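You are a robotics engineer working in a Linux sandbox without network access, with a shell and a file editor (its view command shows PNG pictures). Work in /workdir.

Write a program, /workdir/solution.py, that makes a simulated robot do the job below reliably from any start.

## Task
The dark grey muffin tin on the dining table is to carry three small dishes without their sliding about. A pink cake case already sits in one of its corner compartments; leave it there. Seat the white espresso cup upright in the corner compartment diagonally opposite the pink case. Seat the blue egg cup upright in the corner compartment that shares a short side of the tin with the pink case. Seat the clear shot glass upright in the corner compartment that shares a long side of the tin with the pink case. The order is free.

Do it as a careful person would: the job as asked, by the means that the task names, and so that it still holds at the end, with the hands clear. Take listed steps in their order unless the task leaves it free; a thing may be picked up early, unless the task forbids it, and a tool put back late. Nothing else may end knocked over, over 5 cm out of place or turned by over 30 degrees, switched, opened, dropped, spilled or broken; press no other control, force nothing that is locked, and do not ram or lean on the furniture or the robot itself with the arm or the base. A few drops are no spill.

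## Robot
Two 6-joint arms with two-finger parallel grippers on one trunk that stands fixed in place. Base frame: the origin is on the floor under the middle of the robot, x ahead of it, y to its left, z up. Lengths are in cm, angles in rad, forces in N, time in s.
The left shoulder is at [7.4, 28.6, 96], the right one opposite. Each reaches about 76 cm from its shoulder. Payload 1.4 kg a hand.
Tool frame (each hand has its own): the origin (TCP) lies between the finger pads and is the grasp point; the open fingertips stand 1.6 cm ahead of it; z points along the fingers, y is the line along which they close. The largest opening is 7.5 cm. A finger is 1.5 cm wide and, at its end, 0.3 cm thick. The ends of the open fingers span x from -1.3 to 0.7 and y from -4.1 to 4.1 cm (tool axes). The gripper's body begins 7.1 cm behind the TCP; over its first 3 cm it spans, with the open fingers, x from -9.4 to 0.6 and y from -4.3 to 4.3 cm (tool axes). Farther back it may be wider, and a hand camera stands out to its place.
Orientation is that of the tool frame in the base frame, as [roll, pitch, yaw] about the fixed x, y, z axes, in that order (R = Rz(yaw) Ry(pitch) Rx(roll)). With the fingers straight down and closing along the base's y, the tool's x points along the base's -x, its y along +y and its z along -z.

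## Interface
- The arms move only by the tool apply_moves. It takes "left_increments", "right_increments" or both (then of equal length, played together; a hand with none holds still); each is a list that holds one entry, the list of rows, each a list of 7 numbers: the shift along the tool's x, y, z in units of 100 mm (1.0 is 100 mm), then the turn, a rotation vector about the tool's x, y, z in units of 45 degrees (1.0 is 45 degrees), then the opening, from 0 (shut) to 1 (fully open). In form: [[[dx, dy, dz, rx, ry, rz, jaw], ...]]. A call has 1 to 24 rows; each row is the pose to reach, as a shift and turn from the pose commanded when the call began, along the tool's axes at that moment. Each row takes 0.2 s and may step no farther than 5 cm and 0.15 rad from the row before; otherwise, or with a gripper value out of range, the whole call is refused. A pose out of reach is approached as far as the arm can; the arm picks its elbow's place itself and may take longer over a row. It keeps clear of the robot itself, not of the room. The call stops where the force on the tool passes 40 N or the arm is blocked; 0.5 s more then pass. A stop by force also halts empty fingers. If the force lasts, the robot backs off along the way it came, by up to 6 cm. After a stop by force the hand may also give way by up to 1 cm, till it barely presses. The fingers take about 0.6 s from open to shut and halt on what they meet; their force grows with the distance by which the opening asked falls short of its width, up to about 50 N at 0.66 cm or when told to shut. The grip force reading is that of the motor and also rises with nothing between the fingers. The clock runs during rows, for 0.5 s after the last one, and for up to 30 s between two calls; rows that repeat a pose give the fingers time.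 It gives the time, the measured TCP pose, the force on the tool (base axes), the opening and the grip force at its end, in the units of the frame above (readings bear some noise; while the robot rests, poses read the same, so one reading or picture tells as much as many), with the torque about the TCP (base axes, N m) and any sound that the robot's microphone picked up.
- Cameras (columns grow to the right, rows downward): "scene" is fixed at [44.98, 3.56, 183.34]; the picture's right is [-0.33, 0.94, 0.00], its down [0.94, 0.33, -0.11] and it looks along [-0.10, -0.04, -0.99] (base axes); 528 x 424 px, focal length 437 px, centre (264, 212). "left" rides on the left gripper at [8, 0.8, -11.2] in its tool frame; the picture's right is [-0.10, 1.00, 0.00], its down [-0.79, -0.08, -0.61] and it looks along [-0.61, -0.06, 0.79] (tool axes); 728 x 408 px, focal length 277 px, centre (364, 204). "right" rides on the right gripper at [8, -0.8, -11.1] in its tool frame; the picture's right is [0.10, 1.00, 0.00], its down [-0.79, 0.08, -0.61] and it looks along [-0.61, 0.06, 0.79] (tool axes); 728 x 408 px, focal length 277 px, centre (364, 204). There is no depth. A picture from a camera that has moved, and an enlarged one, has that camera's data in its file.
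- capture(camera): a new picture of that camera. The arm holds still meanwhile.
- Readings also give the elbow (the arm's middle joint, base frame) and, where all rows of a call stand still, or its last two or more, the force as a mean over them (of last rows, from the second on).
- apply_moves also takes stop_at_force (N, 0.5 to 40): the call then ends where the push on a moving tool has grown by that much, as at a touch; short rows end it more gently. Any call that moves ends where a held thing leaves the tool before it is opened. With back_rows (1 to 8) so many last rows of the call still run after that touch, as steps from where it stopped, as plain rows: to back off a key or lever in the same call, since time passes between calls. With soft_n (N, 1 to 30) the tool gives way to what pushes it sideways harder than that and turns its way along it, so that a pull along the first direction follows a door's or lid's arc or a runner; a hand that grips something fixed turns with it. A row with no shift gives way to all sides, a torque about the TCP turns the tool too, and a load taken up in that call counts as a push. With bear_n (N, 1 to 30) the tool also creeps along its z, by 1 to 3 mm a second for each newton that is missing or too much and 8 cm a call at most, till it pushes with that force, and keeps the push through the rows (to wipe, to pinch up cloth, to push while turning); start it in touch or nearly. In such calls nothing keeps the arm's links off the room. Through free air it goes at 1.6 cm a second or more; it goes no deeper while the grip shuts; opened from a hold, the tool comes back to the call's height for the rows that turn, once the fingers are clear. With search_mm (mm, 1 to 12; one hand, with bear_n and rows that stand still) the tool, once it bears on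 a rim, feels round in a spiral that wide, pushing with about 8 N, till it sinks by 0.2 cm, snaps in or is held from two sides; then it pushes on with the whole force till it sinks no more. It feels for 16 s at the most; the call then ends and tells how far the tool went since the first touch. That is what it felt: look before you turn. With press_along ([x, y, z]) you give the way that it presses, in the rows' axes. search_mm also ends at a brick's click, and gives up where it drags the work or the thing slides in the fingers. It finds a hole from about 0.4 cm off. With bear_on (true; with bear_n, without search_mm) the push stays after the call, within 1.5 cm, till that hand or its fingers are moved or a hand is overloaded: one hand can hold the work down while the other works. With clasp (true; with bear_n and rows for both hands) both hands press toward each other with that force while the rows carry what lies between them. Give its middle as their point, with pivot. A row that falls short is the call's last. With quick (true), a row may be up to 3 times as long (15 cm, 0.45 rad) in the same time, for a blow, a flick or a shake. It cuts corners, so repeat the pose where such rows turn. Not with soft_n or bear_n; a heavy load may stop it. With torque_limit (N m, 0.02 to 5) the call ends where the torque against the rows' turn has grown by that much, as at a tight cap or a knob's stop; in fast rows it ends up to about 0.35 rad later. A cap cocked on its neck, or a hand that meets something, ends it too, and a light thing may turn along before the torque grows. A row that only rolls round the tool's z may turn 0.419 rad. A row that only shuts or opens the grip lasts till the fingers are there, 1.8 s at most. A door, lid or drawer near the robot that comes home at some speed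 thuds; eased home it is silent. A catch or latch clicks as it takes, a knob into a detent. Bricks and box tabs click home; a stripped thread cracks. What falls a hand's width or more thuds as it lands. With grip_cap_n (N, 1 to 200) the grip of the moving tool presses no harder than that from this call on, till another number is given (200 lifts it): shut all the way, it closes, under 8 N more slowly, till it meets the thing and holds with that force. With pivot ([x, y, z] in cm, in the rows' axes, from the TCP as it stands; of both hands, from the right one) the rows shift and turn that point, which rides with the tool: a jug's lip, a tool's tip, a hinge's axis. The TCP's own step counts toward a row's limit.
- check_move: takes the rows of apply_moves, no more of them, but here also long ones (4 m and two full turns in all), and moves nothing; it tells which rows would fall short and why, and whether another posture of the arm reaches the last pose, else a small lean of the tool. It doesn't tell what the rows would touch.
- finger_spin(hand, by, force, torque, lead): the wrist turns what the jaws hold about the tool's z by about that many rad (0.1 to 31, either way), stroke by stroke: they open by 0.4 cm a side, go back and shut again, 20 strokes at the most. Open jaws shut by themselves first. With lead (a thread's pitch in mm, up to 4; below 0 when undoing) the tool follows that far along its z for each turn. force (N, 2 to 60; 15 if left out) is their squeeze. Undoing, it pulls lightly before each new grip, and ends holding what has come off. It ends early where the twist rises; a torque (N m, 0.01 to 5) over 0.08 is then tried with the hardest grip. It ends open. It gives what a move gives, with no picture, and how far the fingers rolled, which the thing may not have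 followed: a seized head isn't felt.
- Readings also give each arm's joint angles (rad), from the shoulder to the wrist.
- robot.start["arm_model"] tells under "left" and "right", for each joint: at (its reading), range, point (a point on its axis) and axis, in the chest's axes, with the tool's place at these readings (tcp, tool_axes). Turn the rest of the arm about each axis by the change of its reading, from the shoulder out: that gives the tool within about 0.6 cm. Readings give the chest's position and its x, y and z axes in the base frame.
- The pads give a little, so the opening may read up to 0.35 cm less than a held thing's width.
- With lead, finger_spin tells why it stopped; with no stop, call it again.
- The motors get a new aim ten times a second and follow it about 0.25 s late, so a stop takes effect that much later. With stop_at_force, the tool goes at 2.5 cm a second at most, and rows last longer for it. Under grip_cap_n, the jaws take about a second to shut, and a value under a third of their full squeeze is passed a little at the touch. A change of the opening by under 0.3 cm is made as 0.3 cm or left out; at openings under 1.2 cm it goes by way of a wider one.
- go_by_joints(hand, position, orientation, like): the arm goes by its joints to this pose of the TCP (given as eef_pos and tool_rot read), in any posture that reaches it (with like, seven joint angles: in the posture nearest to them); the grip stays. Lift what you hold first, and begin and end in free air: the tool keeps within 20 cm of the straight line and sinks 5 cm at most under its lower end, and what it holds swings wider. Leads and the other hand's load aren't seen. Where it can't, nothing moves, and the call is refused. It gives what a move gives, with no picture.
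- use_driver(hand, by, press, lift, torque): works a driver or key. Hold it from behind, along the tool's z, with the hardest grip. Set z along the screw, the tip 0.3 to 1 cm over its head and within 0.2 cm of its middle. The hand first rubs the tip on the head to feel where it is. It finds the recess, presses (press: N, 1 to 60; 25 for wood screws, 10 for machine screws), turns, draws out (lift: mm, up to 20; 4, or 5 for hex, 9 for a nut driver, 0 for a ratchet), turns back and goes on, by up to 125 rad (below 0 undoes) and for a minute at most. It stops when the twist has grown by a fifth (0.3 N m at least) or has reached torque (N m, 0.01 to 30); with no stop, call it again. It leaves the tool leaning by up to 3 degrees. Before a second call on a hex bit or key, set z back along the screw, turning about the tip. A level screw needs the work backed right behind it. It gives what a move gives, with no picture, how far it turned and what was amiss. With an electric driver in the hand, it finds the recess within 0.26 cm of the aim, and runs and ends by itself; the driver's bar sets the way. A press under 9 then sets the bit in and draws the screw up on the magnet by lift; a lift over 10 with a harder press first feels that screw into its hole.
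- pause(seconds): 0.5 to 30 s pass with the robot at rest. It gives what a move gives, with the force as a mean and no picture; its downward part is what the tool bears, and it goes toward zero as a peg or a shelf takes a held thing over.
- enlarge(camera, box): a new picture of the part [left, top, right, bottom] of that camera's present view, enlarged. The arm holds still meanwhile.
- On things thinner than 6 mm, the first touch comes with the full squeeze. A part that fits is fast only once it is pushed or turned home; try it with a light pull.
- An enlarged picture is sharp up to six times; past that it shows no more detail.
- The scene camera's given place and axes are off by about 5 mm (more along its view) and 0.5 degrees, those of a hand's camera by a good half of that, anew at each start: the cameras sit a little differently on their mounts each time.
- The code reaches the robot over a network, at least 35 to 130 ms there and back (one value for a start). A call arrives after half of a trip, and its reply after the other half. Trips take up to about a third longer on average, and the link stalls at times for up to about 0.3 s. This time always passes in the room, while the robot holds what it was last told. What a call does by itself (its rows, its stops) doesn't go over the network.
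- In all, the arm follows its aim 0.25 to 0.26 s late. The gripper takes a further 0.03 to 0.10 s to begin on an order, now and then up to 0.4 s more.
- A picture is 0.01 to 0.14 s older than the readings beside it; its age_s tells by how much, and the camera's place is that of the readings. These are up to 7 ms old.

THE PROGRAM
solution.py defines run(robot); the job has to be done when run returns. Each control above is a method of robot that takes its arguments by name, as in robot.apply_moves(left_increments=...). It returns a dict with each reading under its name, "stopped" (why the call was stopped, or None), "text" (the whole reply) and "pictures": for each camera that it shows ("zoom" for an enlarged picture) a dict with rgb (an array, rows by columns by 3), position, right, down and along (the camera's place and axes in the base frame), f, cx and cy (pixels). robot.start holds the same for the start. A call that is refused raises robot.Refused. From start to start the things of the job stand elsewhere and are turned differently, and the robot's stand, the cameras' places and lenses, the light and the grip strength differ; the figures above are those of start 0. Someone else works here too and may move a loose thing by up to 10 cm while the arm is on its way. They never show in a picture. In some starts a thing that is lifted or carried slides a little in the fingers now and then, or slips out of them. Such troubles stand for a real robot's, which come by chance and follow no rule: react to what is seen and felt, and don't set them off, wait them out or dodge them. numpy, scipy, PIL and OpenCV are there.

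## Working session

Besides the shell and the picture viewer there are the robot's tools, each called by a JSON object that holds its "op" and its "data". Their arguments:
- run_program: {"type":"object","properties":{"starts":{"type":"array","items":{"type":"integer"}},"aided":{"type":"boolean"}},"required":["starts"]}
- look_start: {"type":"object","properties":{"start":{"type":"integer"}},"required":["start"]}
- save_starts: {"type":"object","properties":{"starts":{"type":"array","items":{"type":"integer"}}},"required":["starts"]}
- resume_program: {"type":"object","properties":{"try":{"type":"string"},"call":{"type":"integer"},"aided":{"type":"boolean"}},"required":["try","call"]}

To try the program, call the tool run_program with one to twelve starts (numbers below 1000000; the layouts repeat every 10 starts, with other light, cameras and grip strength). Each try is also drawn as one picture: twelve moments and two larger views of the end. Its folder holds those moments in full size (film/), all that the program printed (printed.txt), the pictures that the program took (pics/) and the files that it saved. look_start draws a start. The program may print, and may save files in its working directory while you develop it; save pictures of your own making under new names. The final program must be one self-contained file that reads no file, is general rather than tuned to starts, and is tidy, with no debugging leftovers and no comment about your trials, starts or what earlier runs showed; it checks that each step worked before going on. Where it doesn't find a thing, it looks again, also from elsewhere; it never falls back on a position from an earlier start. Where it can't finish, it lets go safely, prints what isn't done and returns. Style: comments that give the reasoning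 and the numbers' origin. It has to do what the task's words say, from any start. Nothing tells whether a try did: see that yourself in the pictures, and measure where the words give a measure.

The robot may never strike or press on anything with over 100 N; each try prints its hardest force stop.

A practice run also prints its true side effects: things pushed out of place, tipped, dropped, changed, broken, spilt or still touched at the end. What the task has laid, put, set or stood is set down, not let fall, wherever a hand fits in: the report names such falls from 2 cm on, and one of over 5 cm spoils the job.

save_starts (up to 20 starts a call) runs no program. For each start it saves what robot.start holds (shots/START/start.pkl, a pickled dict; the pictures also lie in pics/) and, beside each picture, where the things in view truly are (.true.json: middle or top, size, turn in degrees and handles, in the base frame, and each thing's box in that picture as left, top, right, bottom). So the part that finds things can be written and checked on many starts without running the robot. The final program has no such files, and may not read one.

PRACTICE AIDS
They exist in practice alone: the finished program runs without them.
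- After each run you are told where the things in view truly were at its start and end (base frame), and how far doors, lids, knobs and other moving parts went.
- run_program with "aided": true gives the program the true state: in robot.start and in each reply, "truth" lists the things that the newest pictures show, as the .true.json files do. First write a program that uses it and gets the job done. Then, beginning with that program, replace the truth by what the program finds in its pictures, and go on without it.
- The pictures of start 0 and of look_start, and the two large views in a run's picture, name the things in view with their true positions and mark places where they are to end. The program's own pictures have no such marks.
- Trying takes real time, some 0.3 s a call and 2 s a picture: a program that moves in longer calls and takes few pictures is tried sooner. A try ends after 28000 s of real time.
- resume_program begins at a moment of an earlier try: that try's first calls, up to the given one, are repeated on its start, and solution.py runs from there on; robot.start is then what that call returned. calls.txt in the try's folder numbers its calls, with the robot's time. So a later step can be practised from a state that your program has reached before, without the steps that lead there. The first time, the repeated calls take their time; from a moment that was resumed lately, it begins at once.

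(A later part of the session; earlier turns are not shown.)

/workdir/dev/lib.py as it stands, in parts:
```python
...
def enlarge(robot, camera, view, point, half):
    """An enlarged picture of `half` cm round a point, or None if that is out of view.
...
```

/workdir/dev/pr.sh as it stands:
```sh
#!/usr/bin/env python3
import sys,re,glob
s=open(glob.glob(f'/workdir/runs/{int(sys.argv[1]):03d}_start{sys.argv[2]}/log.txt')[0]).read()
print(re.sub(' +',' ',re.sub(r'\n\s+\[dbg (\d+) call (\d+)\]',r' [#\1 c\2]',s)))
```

View /workdir/v/a.png

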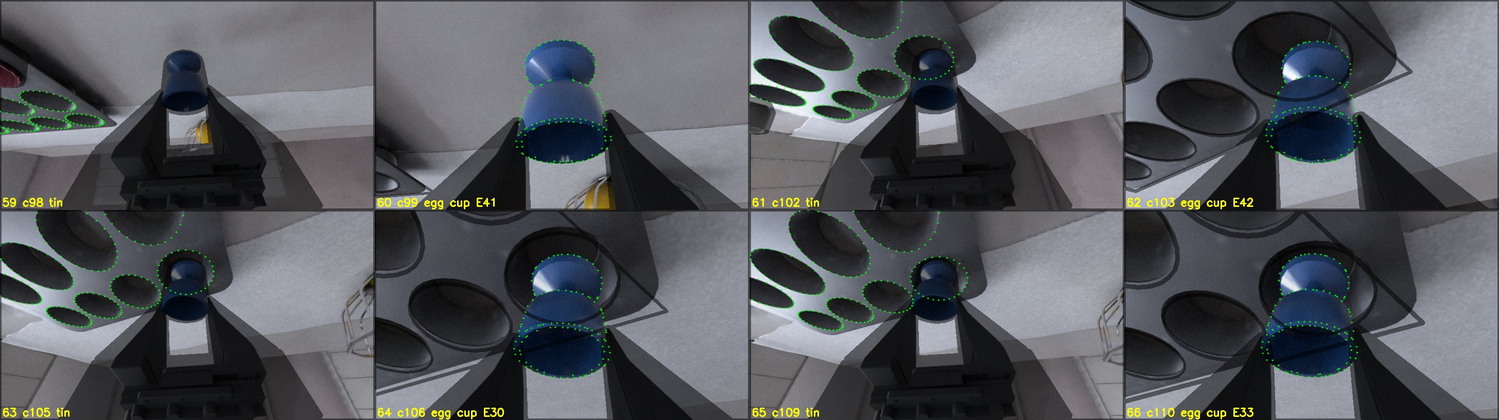

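View /workdir/runs/017_start49/film.png

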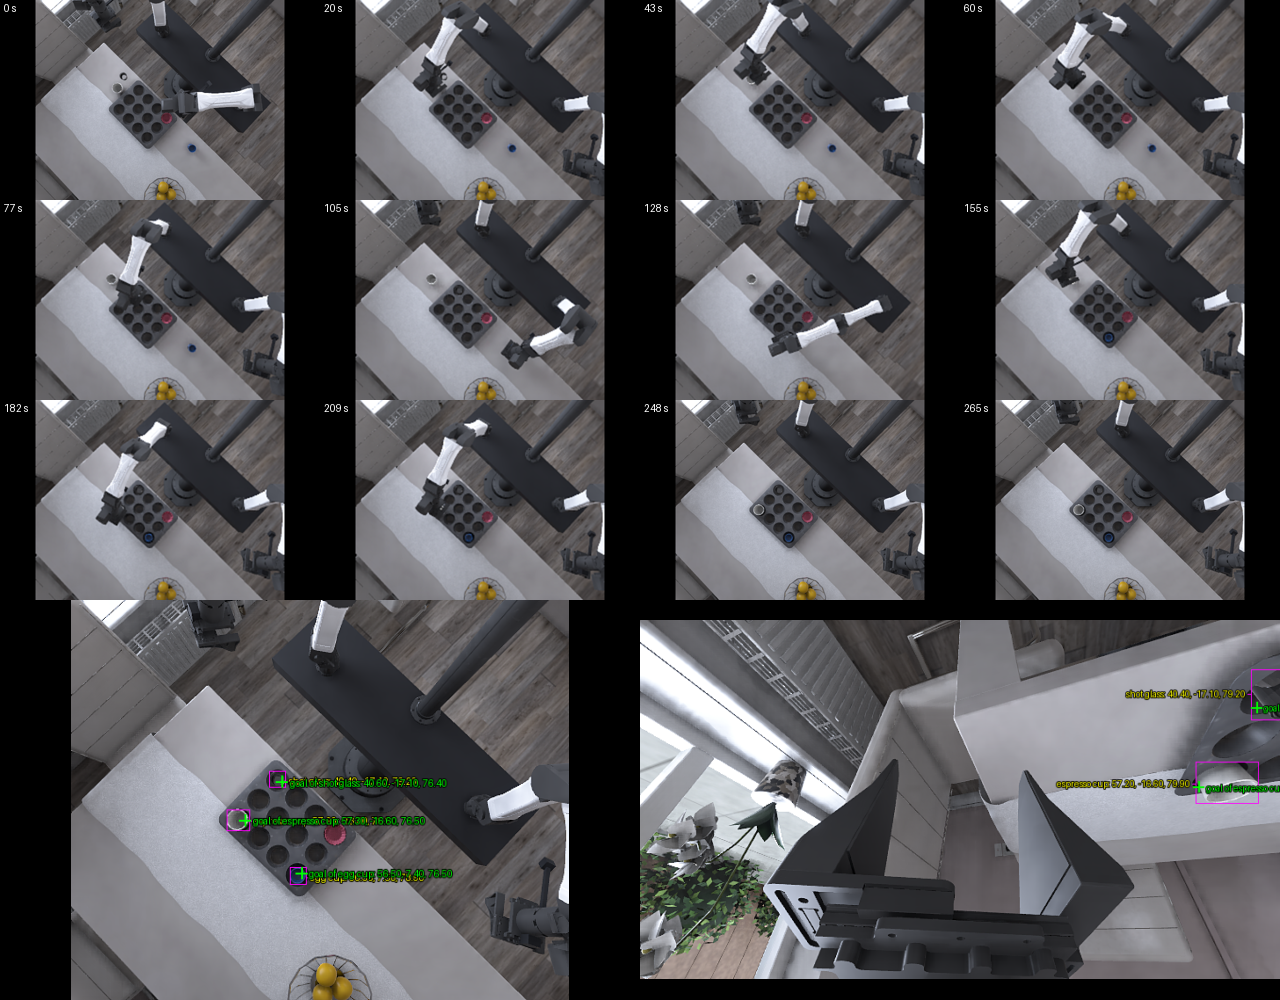

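```bash
cd /workdir; cat > solution.py <<'E'
def run(robot):
    def show(r):
        t = [x for x in r.get("truth") or [] if x["name"] == "egg cup"]
        print(r["time"], r["left_eef_pos"], r["left_tool_rot"], r["left_force"], r["left_moment"], r["left_joint angles"], r["left_elbow"], r["left_finger_gap"], r["left_grip_force"], t and (t[0]["centre"], t[0]["tilt"]))
    print(robot.start["text"][:1500])
    for _ in range(8):
        show(robot.pause(seconds=0.5))
    robot.capture(camera="scene")
    robot.enlarge(camera="scene", box=[200, 200, 460, 420])
    robot.capture(camera="right")
E
tail -32 runs/017_start49/joints.jsonl >/dev/null; python3 - <<'E'
import json,numpy as np
np.set_printoptions(precision=3,suppress=True,linewidth=200)
for l in open('/workdir/runs/017_start49/joints.jsonl'):
    r=json.loads(l)
    if r[0]=='left': print(r[1],r[2],np.array(r[4]),np.array(r[6])-np.array(r[5]))
E
```

```text
None None [-0.873 -0.077  1.884  1.096  1.461 -0.424] [ 0.002  0.009 -0.003  0.003  0.003 -0.001]
None None [0.682 0.844 0.821 1.216 1.571 0.   ] [-0.007 -0.026  0.035 -0.023 -0.009 -0.002]
None None [0.045 0.212 1.901 0.733 1.565 0.04 ] [ 0.004  0.021 -0.018  0.011  0.004 -0.006]
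None None [-0.01   0.064  2.287  0.235  1.549  0.   ] [ 0.004  0.011 -0.005  0.005 -0.     0.006]
None 0.4 [-0.012  0.156  2.275  0.158  1.55  -0.008] [-0.    -0.012  0.014  0.001 -0.002  0.003]
None 0.25 [-0.014  0.273  2.266  0.051  1.55  -0.01 ] [-0.002 -0.008  0.008  0.005 -0.001  0.007]
egg cup None [-0.012  0.16   2.174  0.253  1.551 -0.015] [-0.     0.015  0.015 -0.006  0.     0.001]
egg cup None [ 0.407  0.888  1.048  0.648  1.494 -0.111] [-0.004 -0.009  0.01  -0.005  0.005  0.008]
egg cup None [0.428 1.08  0.642 0.963 1.549 0.088] [-0.006 -0.023  0.047 -0.017 -0.01  -0.006]
egg cup 0.3 [0.425 1.138 0.557 0.986 1.529 0.094] [-0.002 -0.014  0.035 -0.015  0.007 -0.005]
egg cup 0.3 [0.425 1.138 0.557 0.986 1.529 0.094] [ 0.001 -0.005  0.016  0.006  0.005  0.   ]
egg cup None [0.422 1.118 0.613 0.969 1.525 0.097] [ 0.003  0.01  -0.005 -0.002  0.001  0.001]
None None [0.42  0.972 0.623 1.045 1.521 0.093] [ 0.003  0.008  0.005 -0.011  0.007  0.003]
None None [-0.862 -0.188  1.93   1.056  1.394 -0.398] [-0.007  0.007  0.007 -0.021 -0.018 -0.002]
None None [0.431 0.825 0.973 0.872 1.552 0.01 ] [-0.001 -0.028  0.014 -0.015 -0.003 -0.002]
None None [-0.916 -0.211  1.958  1.059  1.385 -0.451] [-0.006  0.003  0.016 -0.024 -0.017 -0.002]
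```

{"op": "resume_program", "data": {"try": "017_start49", "call": 104, "aided": true}}

```text
start 49: the program ran to its end; ended at 130 s after 11 calls; force stops 0; side effects: egg cup is still touched; picture: runs/018_start49/film.png
truly, at the start (base frame, cm): espresso cup middle [48.8, -26.9, 78.8], turned 90.0 degrees; muffin tin top [57.3, -17.0, 76.5], turned -90.0 degrees; egg cup middle [42.7, 30.1, 78.4], turned -47.0 degrees; muffin tin top [57.3, 7.0, 76.5], turned -90.0 degrees; shot glass middle [41.2, -29.7, 78.8], turned -95.0 degrees; muffin tin top [40.7, -17.0, 76.4], turned -90.0 degrees; cake case middle [40.7, 7.0, 78.1], turned -90.0 degrees; muffin tin middle [49.0, -5.0, 77.7], turned -90.0 degrees
truly, at the end (base frame, cm): espresso cup middle [47.5, -33.2, 78.8], turned 89.0 degrees; muffin tin top [57.3, -17.0, 76.5], turned -90.0 degrees; egg cup middle [56.5, 7.5, 83.3], turned -65.0 degrees; muffin tin top [57.3, 7.0, 76.5], turned -90.0 degrees; shot glass middle [40.5, -17.0, 79.2], turned -80.0 degrees; muffin tin top [40.7, -17.0, 76.4], turned -90.0 degrees; muffin tin middle [49.0, -5.0, 77.7], turned -90.0 degrees; cake case middle [40.7, 7.0, 78.3], turned -90.0 degrees; table runner middle [73.0, 22.8, 75.0], its own corners [[57.6, 120.8, 76.1], [57.8, -58.2, 58.0], [87.4, -58.3, 56.3], [87.5, 119.7, 76.1]], 96% lying open; lemon middle [70.5, 33.5, 79.8], turned -93.0 degrees; wire fruit basket middle [73.0, 37.0, 81.1], turned -90.0 degrees; lemon middle [75.4, 36.7, 79.9], turned -90.0 degrees; lemon middle [70.3, 39.5, 79.7], turned -86.0 degrees
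time: 121.2
left_eef_pos: [57.15, 5.89, 86.76]
left_tool_rot: [-3.07, 0.436, 2.814]
left_force: [-13.7, 5.9, -3.6]
left_moment: [-0.04, -0.05, -0.06]
left_finger_gap: 4.45
left_grip_force: 17.9
left_joint angles: [0.424, 1.061, 0.0, 0.689, 0.948, 1.541, 0.087]
left_elbow: [28.79, 19.7, 108.9]
right_eef_pos: [22.38, -49.98, 97.75]
right_tool_rot: [-3.117, 0.267, 2.784]
right_force: [1.6, -1.8, 0.8]
right_moment: [-0.03, 0.0, -0.06]
right_finger_gap: 7.49
right_grip_force: 0.0
right_joint angles: [-0.873, -0.133, 0.0, 1.946, 1.084, 1.463, -0.499]
right_elbow: [5.0, -28.79, 122.2]
left joints allow a turn about the tool's z of: [2.094, -1.92]
chest position: [-0.0, 0.02, 95.99]
chest axes: [[1.0, 0.0, 0.0], [0.0, 1.0, 0.0], [0.0, 0.0, 1.0]]
122.3 [57.39, 5.78, 87.16] [-3.07, 0.449, 2.813] [-10.8, 4.3, -2.9] [-0.05, -0.06, -0.04] [0.426, 1.061, 0.0, 0.679, 0.948, 1.541, 0.087] [28.79, 19.7, 108.9] 4.45 18.1 ([56.5, 7.6, 83.3], 4)
123.4 [57.39, 5.77, 87.16] [-3.07, 0.449, 2.813] [-10.2, 5.6, -2.8] [-0.07, -0.09, -0.05] [0.426, 1.061, 0.0, 0.677, 0.948, 1.541, 0.087] [28.79, 19.7, 108.9] 4.45 18.2 ([56.5, 7.6, 83.3], 4)
124.5 [57.39, 5.76, 87.17] [-3.07, 0.449, 2.813] [-10.7, 5.6, -3.0] [-0.02, -0.09, -0.04] [0.426, 1.063, 0.0, 0.677, 0.948, 1.541, 0.087] [28.79, 19.7, 108.9] 4.45 17.9 ([56.5, 7.6, 83.3], 4)
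125.6 [57.4, 5.76, 87.17] [-3.07, 0.45, 2.813] [-9.4, 4.5, -2.1] [-0.07, -0.07, -0.05] [0.426, 1.063, 0.0, 0.677, 0.948, 1.541, 0.087] [28.79, 19.7, 108.9] 4.45 18.4 ([56.5, 7.6, 83.3], 4)
126.7 [57.4, 5.75, 87.17] [-3.07, 0.45, 2.813] [-10.0, 5.7, -2.5] [-0.04, -0.03, -0.01] [0.426, 1.063, 0.0, 0.677, 0.948, 1.541, 0.087] [28.79, 19.7, 108.9] 4.45 18.1 ([56.5, 7.5, 83.3], 4)
127.8 [57.4, 5.74, 87.18] [-3.07, 0.45, 2.813] [-10.1, 4.9, -2.7] [-0.04, -0.03, -0.04] [0.426, 1.063, 0.0, 0.675, 0.948, 1.541, 0.087] [28.79, 19.72, 108.78] 4.45 17.6 ([56.5, 7.5, 83.3], 4)
128.9 [57.4, 5.74, 87.18] [-3.07, 0.45, 2.813] [-9.9, 4.9, -2.5] [-0.04, -0.06, -0.03] [0.426, 1.063, 0.0, 0.675, 0.948, 1.541, 0.087] [28.79, 19.6, 108.77] 4.45 17.3 ([56.5, 7.5, 83.3], 4)
130.0 [57.41, 5.73, 87.18] [-3.07, 0.45, 2.813] [-9.1, 5.2, -2.1] [-0.05, -0.03, -0.05] [0.426, 1.063, 0.0, 0.675, 0.948, 1.541, 0.087] [28.79, 19.6, 108.77] 4.45 18.1 ([56.5, 7.5, 83.3], 4)
```

```bash
cd /workdir; dev/pr.sh 17 17 | grep -v "fit .* E-\|fit .* E[0-9] \|fingers" | sed 's/col \[[^]]*\] //; s/moved \[[^]]*\] //; s/shot glass/G/; s/espresso cup/C/; s/egg cup/Egg/' | cut -c1-180 > /tmp/l.txt; grep -n "ADVANCE\|TROUBLE" /tmp/l.txt; sed -n '8,40p' /tmp/l.txt
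```

```text
12:ADVANCE C
42:TROUBLE stopped in row 5 (right hand): the held thing left the tool; the commanded pose is now the measured one
53:ADVANCE G
61:TROUBLE the G is not where it was
70:ADVANCE Egg
95:TROUBLE stopped in row 7 (left hand): the held thing left the tool; the commanded pose is now the measured one
107:ADVANCE C
167:TROUBLE the tin is not where it was
181:ADVANCE G
233:TROUBLE the tin is not where it was
270:ADVANCE Egg
368:ADVANCE Egg
388:TROUBLE stopped in row 7 (left hand): the held thing left the tool; the commanded pose is now the measured one
409:ADVANCE C
413:TROUBLE the C is not where it was
452:ADVANCE G
499:TROUBLE the tin is not where it was
538:ADVANCE Egg
547:TROUBLE a pose is out of reach
548:TROUBLE a pose is out of reach
549:TROUBLE a pose is out of reach
550:TROUBLE a pose is out of reach
551:TROUBLE a pose is out of reach
552:TROUBLE a pose is out of reach
553:TROUBLE a pose is out of reach
SURVEY tin [53.83 -7.14 79.35] [0.002 1. 0. ]
 fit Egg E69 0.92 n122 at [54.35 27.11 78.53] tilt 1 hd 84 [#0 c4]
 fit C E107 0.94 n181 at [ 51.98 -31. 79.57] tilt 1 hd 87 [#1 c5]
 fit G E31 0.65 n106 at [ 44.22 -36.22 78.82] tilt 2 hd 55 [#2 c6]
ADVANCE C
 move right [48. -9.9 93.1] miss [-0.06 0.03 0.17] gap 7.5
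 align right 0.86 n226 rot [ 1.2 -5.2 -1.9] shift [0.19 3.36 0.45] [#7 c11]
 move right [ 49.9 -31.1 89.6] miss [-0.13 -0.05 -0.32] gap 7.5
 align right 0.84 n220 rot [ 0.6 -0.3 -0.5] shift [ 0.22 -1.26 0.16] [#8 c13]
 fit C E87 0.87 n165 at [ 51.94 -30.96 78.78] tilt 0 hd -21 [#9 c14]
 PLAN stage 0 cost 1.0 goal [ 62.1 -19.1 79.9] tilt 0 right grip [-0.2 0. -0. ] pitch 30 z [ 0.5 -0. -0.87] y [0. 1. 0.] gap 7.7
 move right [ 48.8 -31. 86.6] miss [-0.06 0.02 -0.22] gap 7.5
 align right 0.83 n202 rot [-0.1 0.1 0.1] shift [-0.06 -0.03 0.66] [#10 c17]
 fit C E72 0.86 n141 at [ 51.93 -31. 78.81] tilt 0 hd -20 [#11 c18]
 grip error [ 0.45 0.06 -5.18]
 move right [ 50.3 -31. 84. ] miss [ 0.05 -0.17 -0.02] gap 7.5
 align right 0.87 n175 rot [-0.1 -0. -0.1] shift [-0. 0.02 -0.11] [#12 c20]
 fit C E61 0.81 n131 at [ 51.9 -31. 78.83] tilt 0 hd -20 [#13 c21]
 grip error [-0.09 -0.16 -3.02]
 move right [ 51.8 -31. 81.4] miss [-0. 0.21 0.03] gap 7.5
 align right 0.88 n142 rot [ 0. -0. 0.2] shift [ 0.01 0.2 -0. ] [#14 c23]
 fit C E58 0.82 n123 at [ 51.92 -30.97 78.81] tilt 0 hd -28 [#15 c24]
 grip error [-0. -0.01 -0.07]
 gap 6.07
 PLAN stage 0 cost 0.5 goal [ 62.1 -19.1 79.9] tilt 0 right grip [-0.2 0. 0. ] pitch 30 z [ 0.48 0.13 -0.87] y [-0.26 0.97 0. ] gap 7.7
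 TRUTH C [51.6, -28.9, 82.8] tilt 2 c26
 move right [ 51.8 -31. 86.3] miss [-0.41 0.03 -0.66] gap 6.07
 TRUTH C [51.6, -28.9, 82.9] tilt 2 c27
 align right 0.89 n178 rot [ 0. -0.1 0. ] shift [0.07 0. 0.15] [#16 c27]
 fit C E43 0.79 n97 at [ 1.17 -0.01 2.34] tilt 150 hd 179 [#17 c28]
 held [-0.2 0.01 -0.04] [-0.5 0.01 -0.87]
 PLAN stage 0 cost 0.5 goal [ 62.1 -19.1 79.9] tilt 0 right grip [-0.2 0. -0. ] pitch 30 z [ 0.48 0.13 -0.87] y [-0.25 0.97 0.01] gap 7.7
 TRUTH C [46.1, -27.4, 78.7] tilt 86 c29
```

View /workdir/runs/017_start17/film.png

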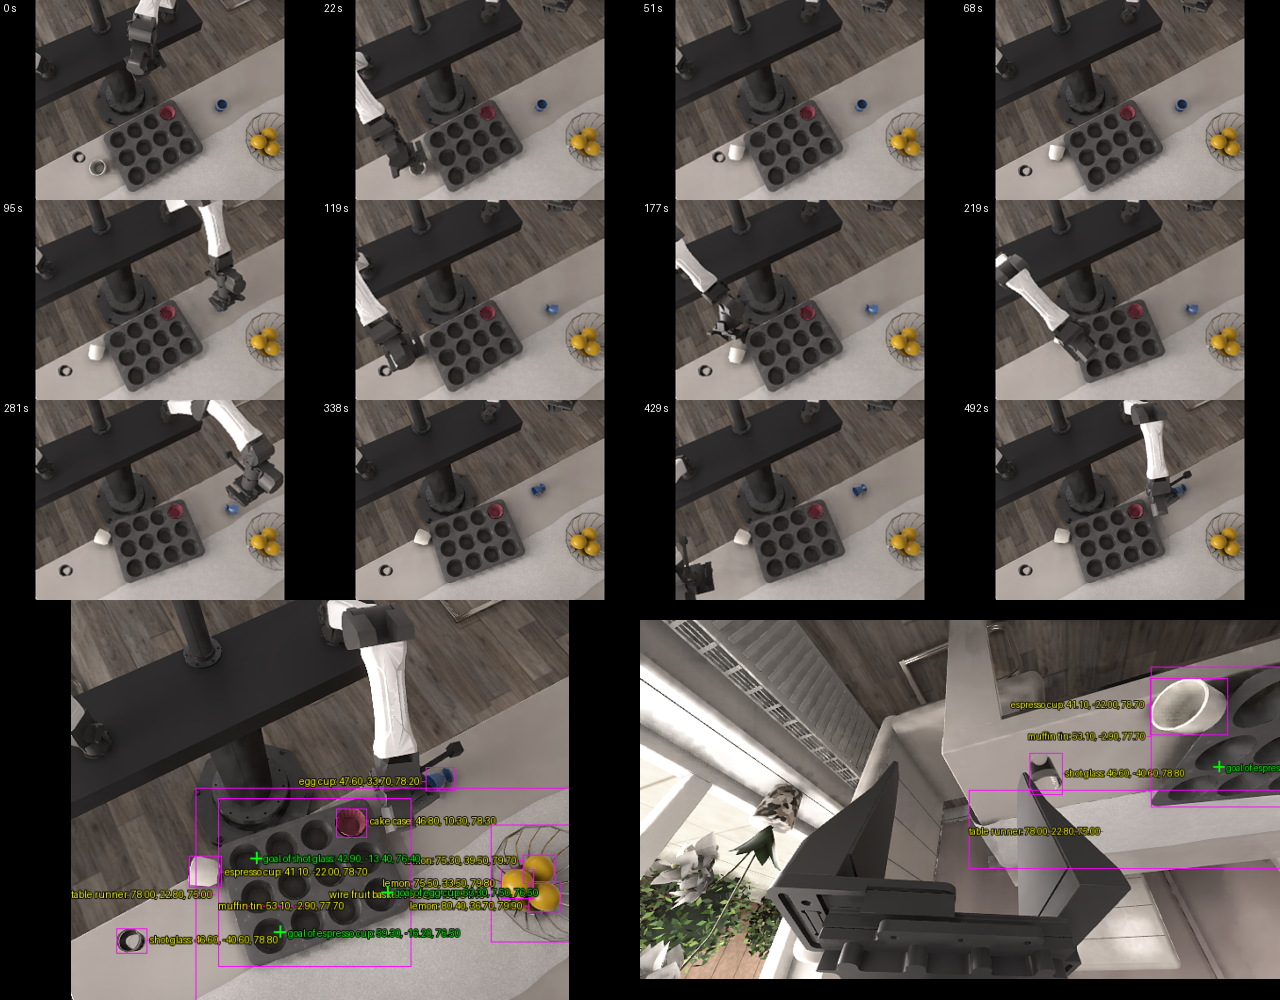

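```bash
cd /workdir; sed -n '107,233p' /tmp/l.txt
```

```text
ADVANCE C
 move right [ 44. -29.6 89.7] miss [ 0.28 -0.21 -0.08] gap 7.5
 align right 0.85 n215 rot [ 1.9 -0.9 0.1] shift [0.07 0.57 0.21] [#56 c107]
 fit C E58 0.83 n121 at [ 45.95 -29.5 78.9 ] tilt 85 hd 141 [#57 c108]
 fit C E57 0.83 n120 at [ 45.95 -29.5 78.9 ] tilt 85 hd 141 [#58 c108]
 PLAN stage 0 cost 8.2 goal [ 62.1 -19.2 79.9] tilt 0 right grip [ 0.6 0. -0.5] pitch -40 z [ 0.66 -0.31 -0.69] y [0.62 0.74 0.26] gap 7.7
 move right [ 40.5 -26.4 85.9] miss [ 0.06 -0.23 -0.24] gap 7.5
 move right [ 40.5 -26.4 83.4] miss [ 0. -0.12 -0.28] gap 7.5
 align right 0.37 n152 rot [ 0.7 -1. -0.5] shift [ 0.63 -1.22 1.19] [#59 c112]
 fit C E47 0.64 n158 at [ 46.12 -28.76 79.83] tilt 84 hd 142 [#60 c113]
 grip error [ 0.46 -0.97 -5.01]
 move right [ 42.6 -26.7 82.3] miss [ 0.12 -0.24 -0.13] gap 7.5
 align right 0.43 n150 rot [ 0.5 -1. -0.8] shift [ 1.05 -1.58 1.25] [#61 c115]
 fit C E72 0.79 n161 at [ 45.85 -29.03 79.83] tilt 84 hd 143 [#62 c116]
 grip error [-0.04 0.25 -2.66]
 TRUTH cake case [45.7, 7.0, 78.2] tilt 0 c117
 move right [ 44.3 -27.9 80.2] miss [ 0.12 -0.01 0.1 ] gap 7.5
 align right 0.54 n124 rot [-0.3 0.6 -1. ] shift [ 1.02 -0.94 1.32] [#63 c118]
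 fit C E69 0.81 n150 at [ 45.78 -29.29 79.86] tilt 84 hd 143 [#64 c119]
 grip error [ 0.03 0.33 -0.06]
 move right [ 44.2 -28.1 80.2] miss [-0.26 -0.04 -0.2 ] gap 7.5
 move right [ 44.2 -28.1 80.2] miss [ 0.01 -0.01 0.01] gap 7.5
 align right 0.52 n124 rot [ 0.5 0.4 -0.5] shift [ 0.34 -1.35 0.94] [#65 c122]
 fit C E74 0.81 n160 at [ 45.81 -29.32 79.95] tilt 85 hd 143 [#66 c123]
 grip error [ 0.08 -0.01 0.02]
 gap 5.94
 PLAN stage 0 cost 3.0 goal [ 62.1 -19.2 79.9] tilt 0 right grip [ 0.6 0. -0.5] pitch -40 z [ 0.17 0.62 -0.77] y [ 0.97 -0.26 0. ] gap 7.7
 TRUTH C [45.6, -27.5, 81.8] tilt 85 c125
 move right [ 44.2 -28.1 84. ] miss [-0.47 -0.12 -0.61] gap 5.94
 align right 0.34 n129 rot [ 0.6 -1.2 -0.4] shift [ 0.12 -1.49 1.24] [#67 c126]
 fit C E72 0.90 n132 at [-1.23 -0.02 1.62] tilt 140 hd 1 [#68 c127]
 held [ 0.54 -0. -0.49] [ 0.64 0.01 -0.77]
 PLAN stage 0 cost 3.0 goal [ 62.1 -19.2 79.9] tilt 0 right grip [ 0.5 -0. -0.5] pitch -40 z [ 0.17 0.62 -0.77] y [ 0.97 -0.25 0.01] gap 7.7
 TRUTH C [57.2, -19.5, 83.4] tilt 43 c128
 TRUTH C [61.1, -16.9, 83.1] tilt 9 c129
 move right [ 62.1 -19.3 85.6] miss [-0.08 -0.06 -0.23] gap 5.93
 align right 0.43 n145 rot [ 0.5 -1.6 -0.2] shift [ 1.43 0.31 -0.79] [#69 c130]
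 fit C E62 0.85 n124 at [-1.22 -0.02 1.62] tilt 140 hd 1 [#70 c131]
 held [ 0.54 -0. -0.49] [ 0.64 0.01 -0.77]
 TRUTH C [58.5, -19.6, 82.6] tilt 42 c133
 TRUTH C [45.8, -27.9, 81.9] tilt 85 c134
 TRUTH cake case [45.7, 7.0, 78.3] tilt 0 c134
 move right [ 44.4 -28.3 84. ] miss [-0.45 -0.07 -0.59] gap 5.93
 align right 0.37 n121 rot [ 0.8 -0.4 -0.1] shift [-0.09 -1.43 1.53] [#71 c135]
 fit C E68 0.86 n132 at [-1.23 -0.02 1.62] tilt 140 hd 1 [#72 c136]
 held [ 0.53 -0. -0.49] [ 0.64 0.01 -0.77]
 TRUTH C [46.2, -27.8, 78.7] tilt 86 c137
 move right [ 44.4 -28.2 80.2] miss [-0.11 -0.05 -0.08] gap 5.93
 align right 0.54 n109 rot [ 0.6 -1.1 -0.3] shift [ 0.46 -0.67 1.36] [#73 c138]
 fit C E50 0.75 n123 at [-1.4 -0. 1.82] tilt 141 hd 0 [#74 c139]
 held [ 0.33 0.01 -0.32] [ 0.63 0. -0.78]
 TRUTH C [47.2, -27.8, 78.8] tilt 86 c140
 move right [ 44.2 -28.1 78.6] miss [ 1.14 -0.11 1.39] gap 5.86
 align right 0.72 n113 rot [ 0.3 -0.8 -0.4] shift [ 0.43 -1.46 1.46] [#75 c141]
 fit C E47 0.72 n127 at [-1.39 -0.05 1.76] tilt 144 hd 2 [#76 c142]
 held [ 0.22 0.02 -0.47] [ 0.59 0.03 -0.81]
 down [ 0.55 1.3 -0.6 ]
 TRUTH C [47.3, -27.8, 78.8] tilt 86 c143
 TRUTH C [47.2, -27.8, 78.7] tilt 86 c144
 move right [ 40.7 -24.8 82.5] miss [ 0.05 -0.04 -0.06] gap 7.45
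TROUBLE the tin is not where it was
 move right [ 36.6 -22.8 86.3] miss [0.2 0.02 0.13] gap 7.45
 move right [ 23.3 -50.7 98. ] miss [0.21 0.07 0.04] gap 7.45
SURVEY tin [53.85 -7.15 79.35] [0.005 1. 0. ]
 fit C E33 0.83 n70 at [ 47.07 -29.95 79.11] tilt 88 hd 139 [#78 c151]
 fit G E35 0.68 n106 at [ 46.36 -43.17 78.24] tilt 2 hd 63 [#79 c152]
 changes 0.0111269 [([46.0, -43.0], 20.3), ([44.0, -37.0], 19.5), ([55.0, 27.0], 13.2), ([53.0, -29.0], 9.6), ([48.0, -33.0], 8.2), ([48.0, -27.0], 7.3), ([59.0, 30.0], 6.8), ([49.
 fit Egg E10 0.45 n102 at [58.91 30.97 78.46] tilt 16 hd -77
 changes 0.0111269 [([46.0, -43.0], 20.3), ([44.0, -37.0], 19.5), ([55.0, 27.0], 13.2), ([53.0, -29.0], 9.6), ([48.0, -33.0], 8.2), ([48.0, -27.0], 7.3), ([59.0, 30.0], 6.8), ([49.
 changes 0.0111269 [([46.0, -43.0], 20.3), ([44.0, -37.0], 19.5), ([55.0, 27.0], 13.2), ([53.0, -29.0], 9.6), ([48.0, -33.0], 8.2), ([48.0, -27.0], 7.3), ([59.0, 30.0], 6.8), ([49.
 fit G E35 0.68 n106 at [ 46.27 -43.26 77.89] tilt 2 hd 63 [#84 c167]
 fit G E26 0.82 n55 at [ 45.88 -43.68 79.78] tilt 165 hd -127 [#85 c167]
 fit G E24 0.76 n58 at [ 45.73 -43.83 79.23] tilt 166 hd -129 [#86 c167]
 fit G E34 0.67 n107 at [ 46.37 -43.15 78.32] tilt 2 hd 60 [#87 c172]
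ADVANCE G
 move right [ 44.7 -42.4 89.6] miss [ 0.33 -0.05 0.21] gap 7.45
 align right 0.86 n85 rot [-0.5 0.4 0.9] shift [-0.57 0.57 -1.36] [#91 c176]
 fit G E47 0.80 n106 at [ 46.56 -42.84 78.86] tilt 0 hd -18 [#92 c177]
 PLAN stage 0 cost 0.0 goal [ 45.5 -19.1 79.2] tilt 0 right grip [ 0. 0. -0.1] pitch 0 z [ 0. 0. -1.] y [0.26 0.97 0. ] gap 6.1
 move right [ 46.6 -42.8 87.4] miss [0.23 0.02 0.21] gap 7.45
 align right 0.89 n88 rot [-0.1 0.3 0.1] shift [ 0.05 -0.01 -0.37] [#93 c180]
 fit G E35 0.70 n98 at [ 46.57 -42.82 78.87] tilt 0 hd 1 [#94 c181]
 grip error [-0.25 0.16 -6.37]
 move right [ 46.6 -42.8 84.5] miss [ 0.29 -0.08 0.21] gap 5.95
 align right 0.89 n57 rot [-0.1 -0. -0.2] shift [ 0.01 -0.03 -0.07] [#95 c183]
 fit G E44 0.76 n106 at [ 46.58 -42.83 78.86] tilt 0 hd 5 [#96 c184]
 grip error [-0.26 0.02 -3.29]
 move right [ 46.6 -42.8 81.5] miss [-0.03 0.04 0.11] gap 5.95
 align right 0.94 n36 rot [ 0.2 0. -0.1] shift [-0.01 -0.09 -0.12] [#97 c186]
 fit G E47 0.78 n109 at [ 46.58 -42.84 78.89] tilt 0 hd 24 [#98 c187]
 grip error [ 0.03 0.18 -0.22]
 TRUTH G [46.8, -40.6, 78.8] tilt 0 c188
 gap 4.48
 PLAN stage 0 cost 0.0 goal [ 45.5 -19.1 79.2] tilt 0 right grip [-0. 0. 0.1] pitch 0 z [ 0. 0. -1.] y [-0.26 0.97 0. ] gap 6.1
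 TRUTH G [46.7, -40.6, 83.2] tilt 1 c189
 move right [ 46.5 -42.6 86.5] miss [-0.05 0.06 -0.5 ] gap 4.48
 TRUTH G [46.8, -40.6, 83.2] tilt 1 c190
 align right 0.93 n72 rot [-0. 0. 0.] shift [-0.09 0.07 0.18] [#99 c190]
 fit G E43 0.86 n84 at [-0.18 -0.02 2.5 ] tilt 179 hd 89 [#100 c191]
 held [-0.18 0. -0.25] [ 0. 0.01 -1. ]
 PLAN stage 0 cost 0.0 goal [ 45.5 -19.1 79.2] tilt 0 right grip [-0.2 0. -0.3] pitch -0 z [-0. 0.01 -1. ] y [-0.26 0.97 0.01] gap 6.1
 TRUTH C [41.8, -22.1, 78.7] tilt 86 c192
 TRUTH G [45.5, -18.6, 82.9] tilt 2 c192
 TRUTH muffin tin [53.1, -2.9, 77.7] tilt 0 c192
 TRUTH cake case [46.8, 10.3, 78.3] tilt 0 c192
 move right [ 45.3 -19.2 86.1] miss [-0.1 0.05 -0.66] gap 4.46
 align right 0.21 n100 rot [0.7 0. 0.7] shift [-1.12 1.33 1.42] [#101 c193]
 fit G E30 0.74 n75 at [-0.3 -0.02 2.5 ] tilt 178 hd 21 [#102 c194]
 held [-0.22 0.01 -0.24] [ 0.03 0.01 -1. ]
 TRUTH G [46.9, -40.4, 83.6] tilt 1 c196
 move right [ 46.6 -42.8 86.2] miss [ 0.03 0.36 -0.1 ] gap 4.46
 align right 0.23 n89 rot [-0.4 1. -1. ] shift [ 0.08 -0.17 -0.25] [#103 c197]
 fit G E43 0.86 n84 at [-0.21 -0.06 2.47] tilt 178 hd 71 [#104 c198]
 held [-0.19 0.01 -0.28] [ 0.01 0.03 -1. ]
 TRUTH G [46.7, -40.5, 79.6] tilt 1 c199
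 move right [ 46.4 -42.7 82.3] miss [ 0.11 0.13 -0.24] gap 4.46
 align right 0.34 n36 rot [-0. 0. 0.5] shift [-0.68 0.09 -0.46] [#105 c200]
 fit G E43 0.86 n84 at [-0.21 -0.06 2.46] tilt 178 hd 71 [#106 c201]
 held [-0.18 0.01 -0.29] [ 0.01 0.02 -1. ]
 TRUTH G [46.7, -40.5, 78.8] tilt 1 c202
 move right [ 46.4 -42.7 80.7] miss [0.06 0.05 0.49] gap 4.46
 fit G E34 0.78 n79 at [-0.3 -0.01 2.53] tilt 179 hd 28 [#107 c204]
 held [-0.24 0.02 -0.22] [ 0.02 0.01 -1. ]
 down [ 0.24 0.12 -0.11]
 TRUTH G [46.7, -40.6, 78.8] tilt 0 c206
 move right [ 46.5 -42.5 87.2] miss [-0.16 0.05 -0.25] gap 6.06
TROUBLE the tin is not where it was
```

```bash
cd /workdir; sed -n '270,413p' /tmp/l.txt | grep -v "changes" | cut -c1-150; sed -n '538,549p' /tmp/l.txt
```

```text
ADVANCE Egg
 move left [49.9 27.4 97.7] miss [0.02 0.03 0.14] gap 7.5
 align left 0.77 n135 rot [ 0.3 0.2 -0.2] shift [-0.28 -0.27 0.1 ] [#146 c234]
 fit Egg E40 0.85 n81 at [57.66 30.7 77.95] tilt 87 hd 45 [#147 c235]
 fit Egg E41 0.85 n81 at [57.67 30.7 77.94] tilt 87 hd 45 [#148 c235]
 move left [54.8 30.7 93.1] miss [0.41 0.1 0.22] gap 7.5
 move left [54.8 30.7 88.8] miss [-0.01 0.04 -0.15] gap 7.5
 align left 0.80 n64 rot [-0. -0.2 0.3] shift [0.09 0.24 0.02] [#149 c238]
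 fit Egg E39 0.84 n80 at [57.6 30.69 78.09] tilt 87 hd 46 [#150 c239]
 fit Egg E36 0.83 n76 at [57.62 30.69 78.08] tilt 87 hd 46 [#151 c239]
 PLAN stage 2 cost 105.0 goal [47.3 31.3 78.2] tilt 85 left grip [-1.5 0. 0.7] pitch 105 z [ 0.24 0.24 -0.94] y [-0.71 0.7 -0. ] gap 6.0
 move left [54.7 30.5 93.3] miss [ 0.1 -0. 0.1] gap 7.5
 move left [56.7 29.7 93.3] miss [-0.01 -0.18 0.22] gap 7.5
 move left [56.7 29.7 84.2] miss [-0.01 0.13 -0.33] gap 7.5
 fit Egg E27 0.70 n75 at [57.84 30.77 78.06] tilt 82 hd 46 [#152 c245]
 grip error [ 0.28 0.19 -5.81]
 move left [57.6 30.5 81.4] miss [0.33 0.16 0.51] gap 6.0
 move left [57.6 30.5 81.4] miss [ 0. -0.19 -0.07] gap 6.0
 fit Egg E40 0.81 n88 at [57.88 30.65 77.96] tilt 83 hd 46 [#153 c249]
 grip error [ 0.06 -0.02 -3.1 ]
 move left [58.4 31.1 78.4] miss [-0.07 -0.04 -0.05] gap 6.0
 fit Egg E37 0.79 n83 at [57.81 30.9 78.05] tilt 87 hd 46 [#154 c252]
 grip error [ 0.24 -0.21 -0.11]
 move left [58.3 31.4 78.3] miss [0.11 0.02 0.07] gap 6.0
 fit Egg E37 0.79 n84 at [57.83 30.91 78.1 ] tilt 87 hd 45 [#155 c255]
 grip error [-0.06 -0.07 0. ]
 TRUTH Egg [57.7, 32.9, 78.3] tilt 87 c256
 gap 4.44
 PLAN stage 2 cost 4.1 goal [47.3 31.3 78.2] tilt 85 left grip [-1.5 0. 0.7] pitch 105 z [-0. -0.34 -0.94] y [ 1. -0. -0.] gap 6.0
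 TRUTH Egg [57.4, 32.9, 79.3] tilt 87 c257
 move left [58.2 31.3 80. ] miss [-0.23 0. -0.63] gap 4.44
 TRUTH Egg [57.4, 32.9, 79.4] tilt 87 c258
 TRUTH Egg [57.5, 32.9, 79.4] tilt 87 c259
 fit Egg E28 0.81 n61 at [ 0.57 -0.04 -0.07] tilt 76 hd 179 [#156 c259]
 held [-1.76 -0.01 0.5 ] [-0.97 0.01 0.24]
 PLAN stage 2 cost 4.1 goal [47.3 31.3 78.2] tilt 85 left grip [-1.8 -0. 0.5] pitch 104 z [-0. -0.32 -0.95] y [ 1. -0.01 0. ] gap 6.0
 TRUTH Egg [51.6, 33.7, 79.1] tilt 94 c260
 TRUTH Egg [48.5, 34.8, 79.2] tilt 94 c261
 TRUTH Egg [47.2, 33.3, 79.2] tilt 82 c262
 move left [47.3 30.7 79.7] miss [-0.48 0.03 -0.49] gap 4.43
 fit Egg E31 0.85 n63 at [ 0.61 -0.04 -0.02] tilt 78 hd 179 [#157 c264]
 held [-1.73 0. 0.5 ] [-0.98 0.01 0.22]
 TRUTH Egg [47.4, 33.3, 79.2] tilt 82 c265
 move left [47.3 30.7 79.4] miss [-0.25 -0.11 -0.21] gap 4.43
 TRUTH Egg [47.4, 33.4, 79.2] tilt 82 c266
 move left [47.3 30.7 79.4] miss [-0.28 0.05 -0.17] gap 4.43
 TRUTH Egg [47.9, 33.4, 79.7] tilt 82 c267
 move left [47.3 30.7 79.4] miss [ 0.23 -0.04 0.23] gap 4.43
 TRUTH Egg [48.0, 33.4, 79.7] tilt 82 c268
 fit Egg E30 0.82 n64 at [ 0.6 -0.04 -0.02] tilt 78 hd 179 [#158 c269]
 held [-1.74 -0. 0.5 ] [-0.98 0.01 0.21]
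 TRUTH Egg [47.5, 33.4, 78.1] tilt 86 c270
 move left [47.3 30.7 77.8] miss [-0.14 0.05 0.06] gap 4.44
 fit Egg E29 0.84 n58 at [ 0.57 -0.03 -0.22] tilt 73 hd 179 [#159 c272]
 held [-1.72 0. 0.49] [-0.95 0.01 0.3 ]
 down [-0.08 0.09 -0.11]
 TRUTH Egg [47.4, 33.3, 78.1] tilt 86 c273
 TRUTH Egg [47.2, 33.3, 78.2] tilt 86 c274
 move left [47.1 32.8 83.6] miss [-0.1 0.02 -0.2 ] gap 6.02
 fit Egg E32 0.75 n80 at [46.74 31.4 77.89] tilt 83 hd -90 [#160 c278]
 move left [23.4 50.7 98. ] miss [-0.05 -0.03 -0.19] gap 7.5
SURVEY tin [52.94 -5.07 79.35] [0.167 0.986 0. ]
 fit Egg E61 0.87 n117 at [47.09 31.15 77.95] tilt 85 hd -90 [#161 c282]
 fit C E19 0.45 n181 at [52.56 -8.79 79.24] tilt 10 hd -66 [#162 c283]
 fit G E33 0.72 n88 at [54.47 -1.87 79.83] tilt 5 hd -6 [#163 c284]
 fit C E19 0.47 n166 at [52.62 -8.88 80.44] tilt 11 hd -39 [#164 c288]
 fit C E19 0.46 n174 at [52.43 -9.44 80.27] tilt 14 hd 25 [#165 c288]
 fit C E21 0.48 n157 at [52.62 -8.74 79.9 ] tilt 15 hd -62 [#166 c288]
 fit C E11 0.42 n159 at [53.95 -2.68 80.17] tilt 20 hd 72 [#167 c288]
 fit C E20 0.48 n152 at [52.08 -8.63 79.68] tilt 24 hd -43 [#168 c288]
 fit C E15 0.44 n165 at [52.15 -8.89 79.78] tilt 18 hd -24 [#169 c288]
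 fit C E15 0.45 n162 at [53.72 -1.04 80.4 ] tilt 20 hd -50 [#170 c289]
 fit C E19 0.47 n153 at [54.11 -1.19 80.11] tilt 12 hd -76 [#171 c289]
 fit C E15 0.45 n145 at [55.32 4.49 79.89] tilt 27 hd 84 [#172 c289]
 fit C E26 0.52 n150 at [53.88 -0.83 79.13] tilt 20 hd -77 [#173 c289]
 fit C E15 0.46 n136 at [54.49 4.54 80.16] tilt 32 hd 56 [#174 c289]
 fit C E11 0.43 n132 at [54.63 0.33 80.27] tilt 46 hd -102 [#175 c289]
 fit G E35 0.68 n106 at [ 46.27 -43.02 78.05] tilt 2 hd 61 [#179 c293]
 fit G E21 0.75 n52 at [ 45.88 -43.5 79.81] tilt 165 hd -132 [#180 c293]
 fit G E34 0.67 n106 at [ 46.33 -42.96 78.3 ] tilt 2 hd 60 [#181 c293]
 fit G E11 0.45 n103 at [54.53 5.57 79.82] tilt 33 hd 3 [#182 c295]
 fit G E20 0.54 n105 at [54.47 6.07 79.87] tilt 36 hd -17 [#183 c295]
 fit G E25 0.62 n92 at [46.4 0.41 80.02] tilt 26 hd -61 [#184 c295]
 fit G E12 0.46 n104 at [47.06 0.82 79.6 ] tilt 32 hd -102 [#185 c295]
 fit G E33 0.69 n96 at [52.78 -8.96 81.03] tilt 20 hd -23 [#186 c296]
 fit G E31 0.70 n89 at [53.39 -8.98 80.64] tilt 9 hd -62 [#187 c296]
 fit G E36 0.73 n95 at [52.89 -8.77 80.64] tilt 19 hd -40 [#188 c296]
 fit G E32 0.72 n86 at [53.64 -9.15 80.46] tilt 5 hd -128 [#189 c296]
 fit G E32 0.70 n90 at [53.2 -9.57 80.36] tilt 9 hd 36 [#190 c296]
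 fit G E27 0.67 n85 at [53.31 -8.82 80.66] tilt 13 hd -62 [#191 c296]
 fit G E28 0.66 n90 at [55.17 6.01 79.85] tilt 20 hd -34 [#192 c297]
 fit G E25 0.63 n91 at [56. 5.42 80.52] tilt 2 hd -54 [#193 c297]
 fit G E31 0.72 n85 at [56.13 5.27 80.51] tilt 3 hd 128 [#194 c297]
 fit G E30 0.68 n91 at [55.77 5.31 80.32] tilt 6 hd 15 [#195 c297]
 fit G E22 0.56 n105 at [54.65 5.94 80.7 ] tilt 34 hd -19 [#196 c297]
 fit G E17 0.64 n60 at [54.97 5.79 80.56] tilt 166 hd 55 [#197 c297] [#198 c297]
ADVANCE Egg
 move left [45.2 31.1 89. ] miss [ 0.02 0.23 -0.19] gap 7.5
 align left 0.82 n75 rot [ 0.1 0.2 -0.2] shift [ 0.05 -0.17 -0.15] [#199 c299]
 fit Egg E32 0.77 n76 at [47.03 31.24 78.05] tilt 86 hd -90 [#200 c300]
 fit Egg E31 0.76 n76 at [47.03 31.24 78.06] tilt 86 hd -90 [#201 c300]
 PLAN stage 0 cost 3.0 goal [63.1 5.4 78.8] tilt 0 left grip [-0.3 0. 0.1] pitch 55 z [-0. 0.5 -0.87] y [ 1. 0. -0.] gap 6.0
 move left [47. 26.1 83.8] miss [ 0.05 0.1 -0.01] gap 7.5
 fit Egg E41 0.81 n88 at [46.74 31.56 78.25] tilt 88 hd -90 [#202 c304]
 grip error [-0.16 0.33 -6.12]
 move left [46.7 27.9 81.2] miss [-0.24 -0.04 -0.22] gap 6.0
 fit Egg E36 0.80 n80 at [46.78 31.64 78.34] tilt 88 hd -89 [#203 c307]
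 grip error [-0.28 -0.26 -2.83]
 move left [46.8 29.5 78.6] miss [-0.07 -0.06 -0.1 ] gap 6.0
 fit Egg E29 0.79 n66 at [46.73 31.61 78.28] tilt 89 hd -89 [#204 c310]
 grip error [-0.06 -0.01 -0.05]
 TRUTH Egg [47.1, 33.4, 78.1] tilt 86 c311
 gap 4.45
 PLAN stage 0 cost 1.5 goal [63.1 5.4 78.8] tilt 0 left grip [-0.3 0. 0.1] pitch 55 z [ 0.58 -0.58 -0.57] y [0.71 0.71 0. ] gap 6.0
 TRUTH Egg [47.6, 33.7, 78.2] tilt 86 c312
 STOPPED stopped in row 7 (left hand): the held thing left the tool; the commanded pose is now the measured one c312 2.41 7.46
TROUBLE stopped in row 7 (left hand): the held thing left the tool; the commanded pose is now the measured one
 move left [46.9 26.6 88.6] miss [0.14 0.22 0.06] gap 0.05
 move left [23.4 50.7 98. ] miss [-0.04 0.2 0.08] gap 7.5
SURVEY tin [52.94 -5.08 79.35] [0.166 0.986 0. ]
 fit Egg E64 0.88 n120 at [47.52 31.5 77.93] tilt 85 hd -91 [#205 c319]
 fit C E19 0.46 n171 at [53.9 -0.88 79.37] tilt 16 hd -73 [#206 c320]
 fit G E36 0.74 n92 at [52.83 -8.84 80.03] tilt 17 hd -36 [#207 c321]
 fit C E10 0.42 n157 at [46.06 1.3 80.16] tilt 36 hd -87 [#208 c324]
 fit C E18 0.47 n155 at [54.03 -2.01 80.14] tilt 7 hd 43 [#209 c325]
 fit C E13 0.42 n169 at [54.65 -2.11 81.1 ] tilt 11 hd 133 [#210 c325]
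 fit C E20 0.49 n142 at [52.37 -8.76 80.43] tilt 18 hd -39 [#211 c325]
 fit C E11 0.43 n135 at [54.51 -3.61 80.4 ] tilt 37 hd 98 [#212 c325]
 fit C E13 0.45 n134 at [55.56 -2.54 80.44] tilt 27 hd 148 [#213 c325]
 fit C E11 0.43 n132 at [52.75 -2.85 79.83] tilt 43 hd 43 [#214 c325]
 fit C E24 0.50 n161 at [53.76 -1.08 80. ] tilt 17 hd -50 [#215 c326]
 fit C E22 0.48 n168 at [53.93 -1.14 80.03] tilt 13 hd -65 [#216 c326]
 fit C E15 0.47 n133 at [55.33 4.15 80.27] tilt 32 hd 84 [#217 c326]
 fit C E18 0.46 n163 at [53.45 -0.79 79.55] tilt 24 hd -54 [#218 c326]
 fit C E20 0.47 n169 at [53.61 -0.88 79.47] tilt 21 hd -58 [#219 c326]
 fit C E14 0.45 n136 at [54.3 4.71 80.34] tilt 36 hd 45 [#220 c326]
ADVANCE C
 move right [50.4 -3. 93.3] miss [-0.2 0.02 -0.1 ] gap 7.46
 move right [50.4 -3. 89.7] miss [-0.48 -0.39 -1.97] gap 7.46
 align right 0.83 n168 rot [ 0.4 -0.3 0. ] shift [-0.08 2.04 0.82] [#225 c333]
TROUBLE the C is not where it was
ADVANCE Egg
 move left [45.7 31.3 89. ] miss [0.2 0.39 0.18] gap 7.5
 align left 0.80 n76 rot [-0.1 0.1 -0.1] shift [-0.04 -0.06 -0.05] [#315 c410]
 fit Egg E34 0.82 n74 at [47.52 31.67 78.04] tilt 87 hd -91 [#316 c411]
 fit Egg E35 0.82 n76 at [47.53 31.68 78.03] tilt 87 hd -91 [#317 c411]
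 PLAN stage 0 cost 3.1 goal [63.1 5.4 78.8] tilt 0 left grip [-0.3 0. 0.1] pitch 55 z [ 0.01 0.5 -0.87] y [ 1. -0.01 -0. ] gap 6.0
 move left [47.5 26.5 83.8] miss [0.14 0.24 0.25] gap 7.5
 fit Egg E41 0.83 n85 at [47.2 31.92 78.32] tilt 88 hd -91 [#318 c415]
 grip error [ 0.1 0.63 -6.25]
TROUBLE a pose is out of reach
TROUBLE a pose is out of reach
TROUBLE a pose is out of reach
```

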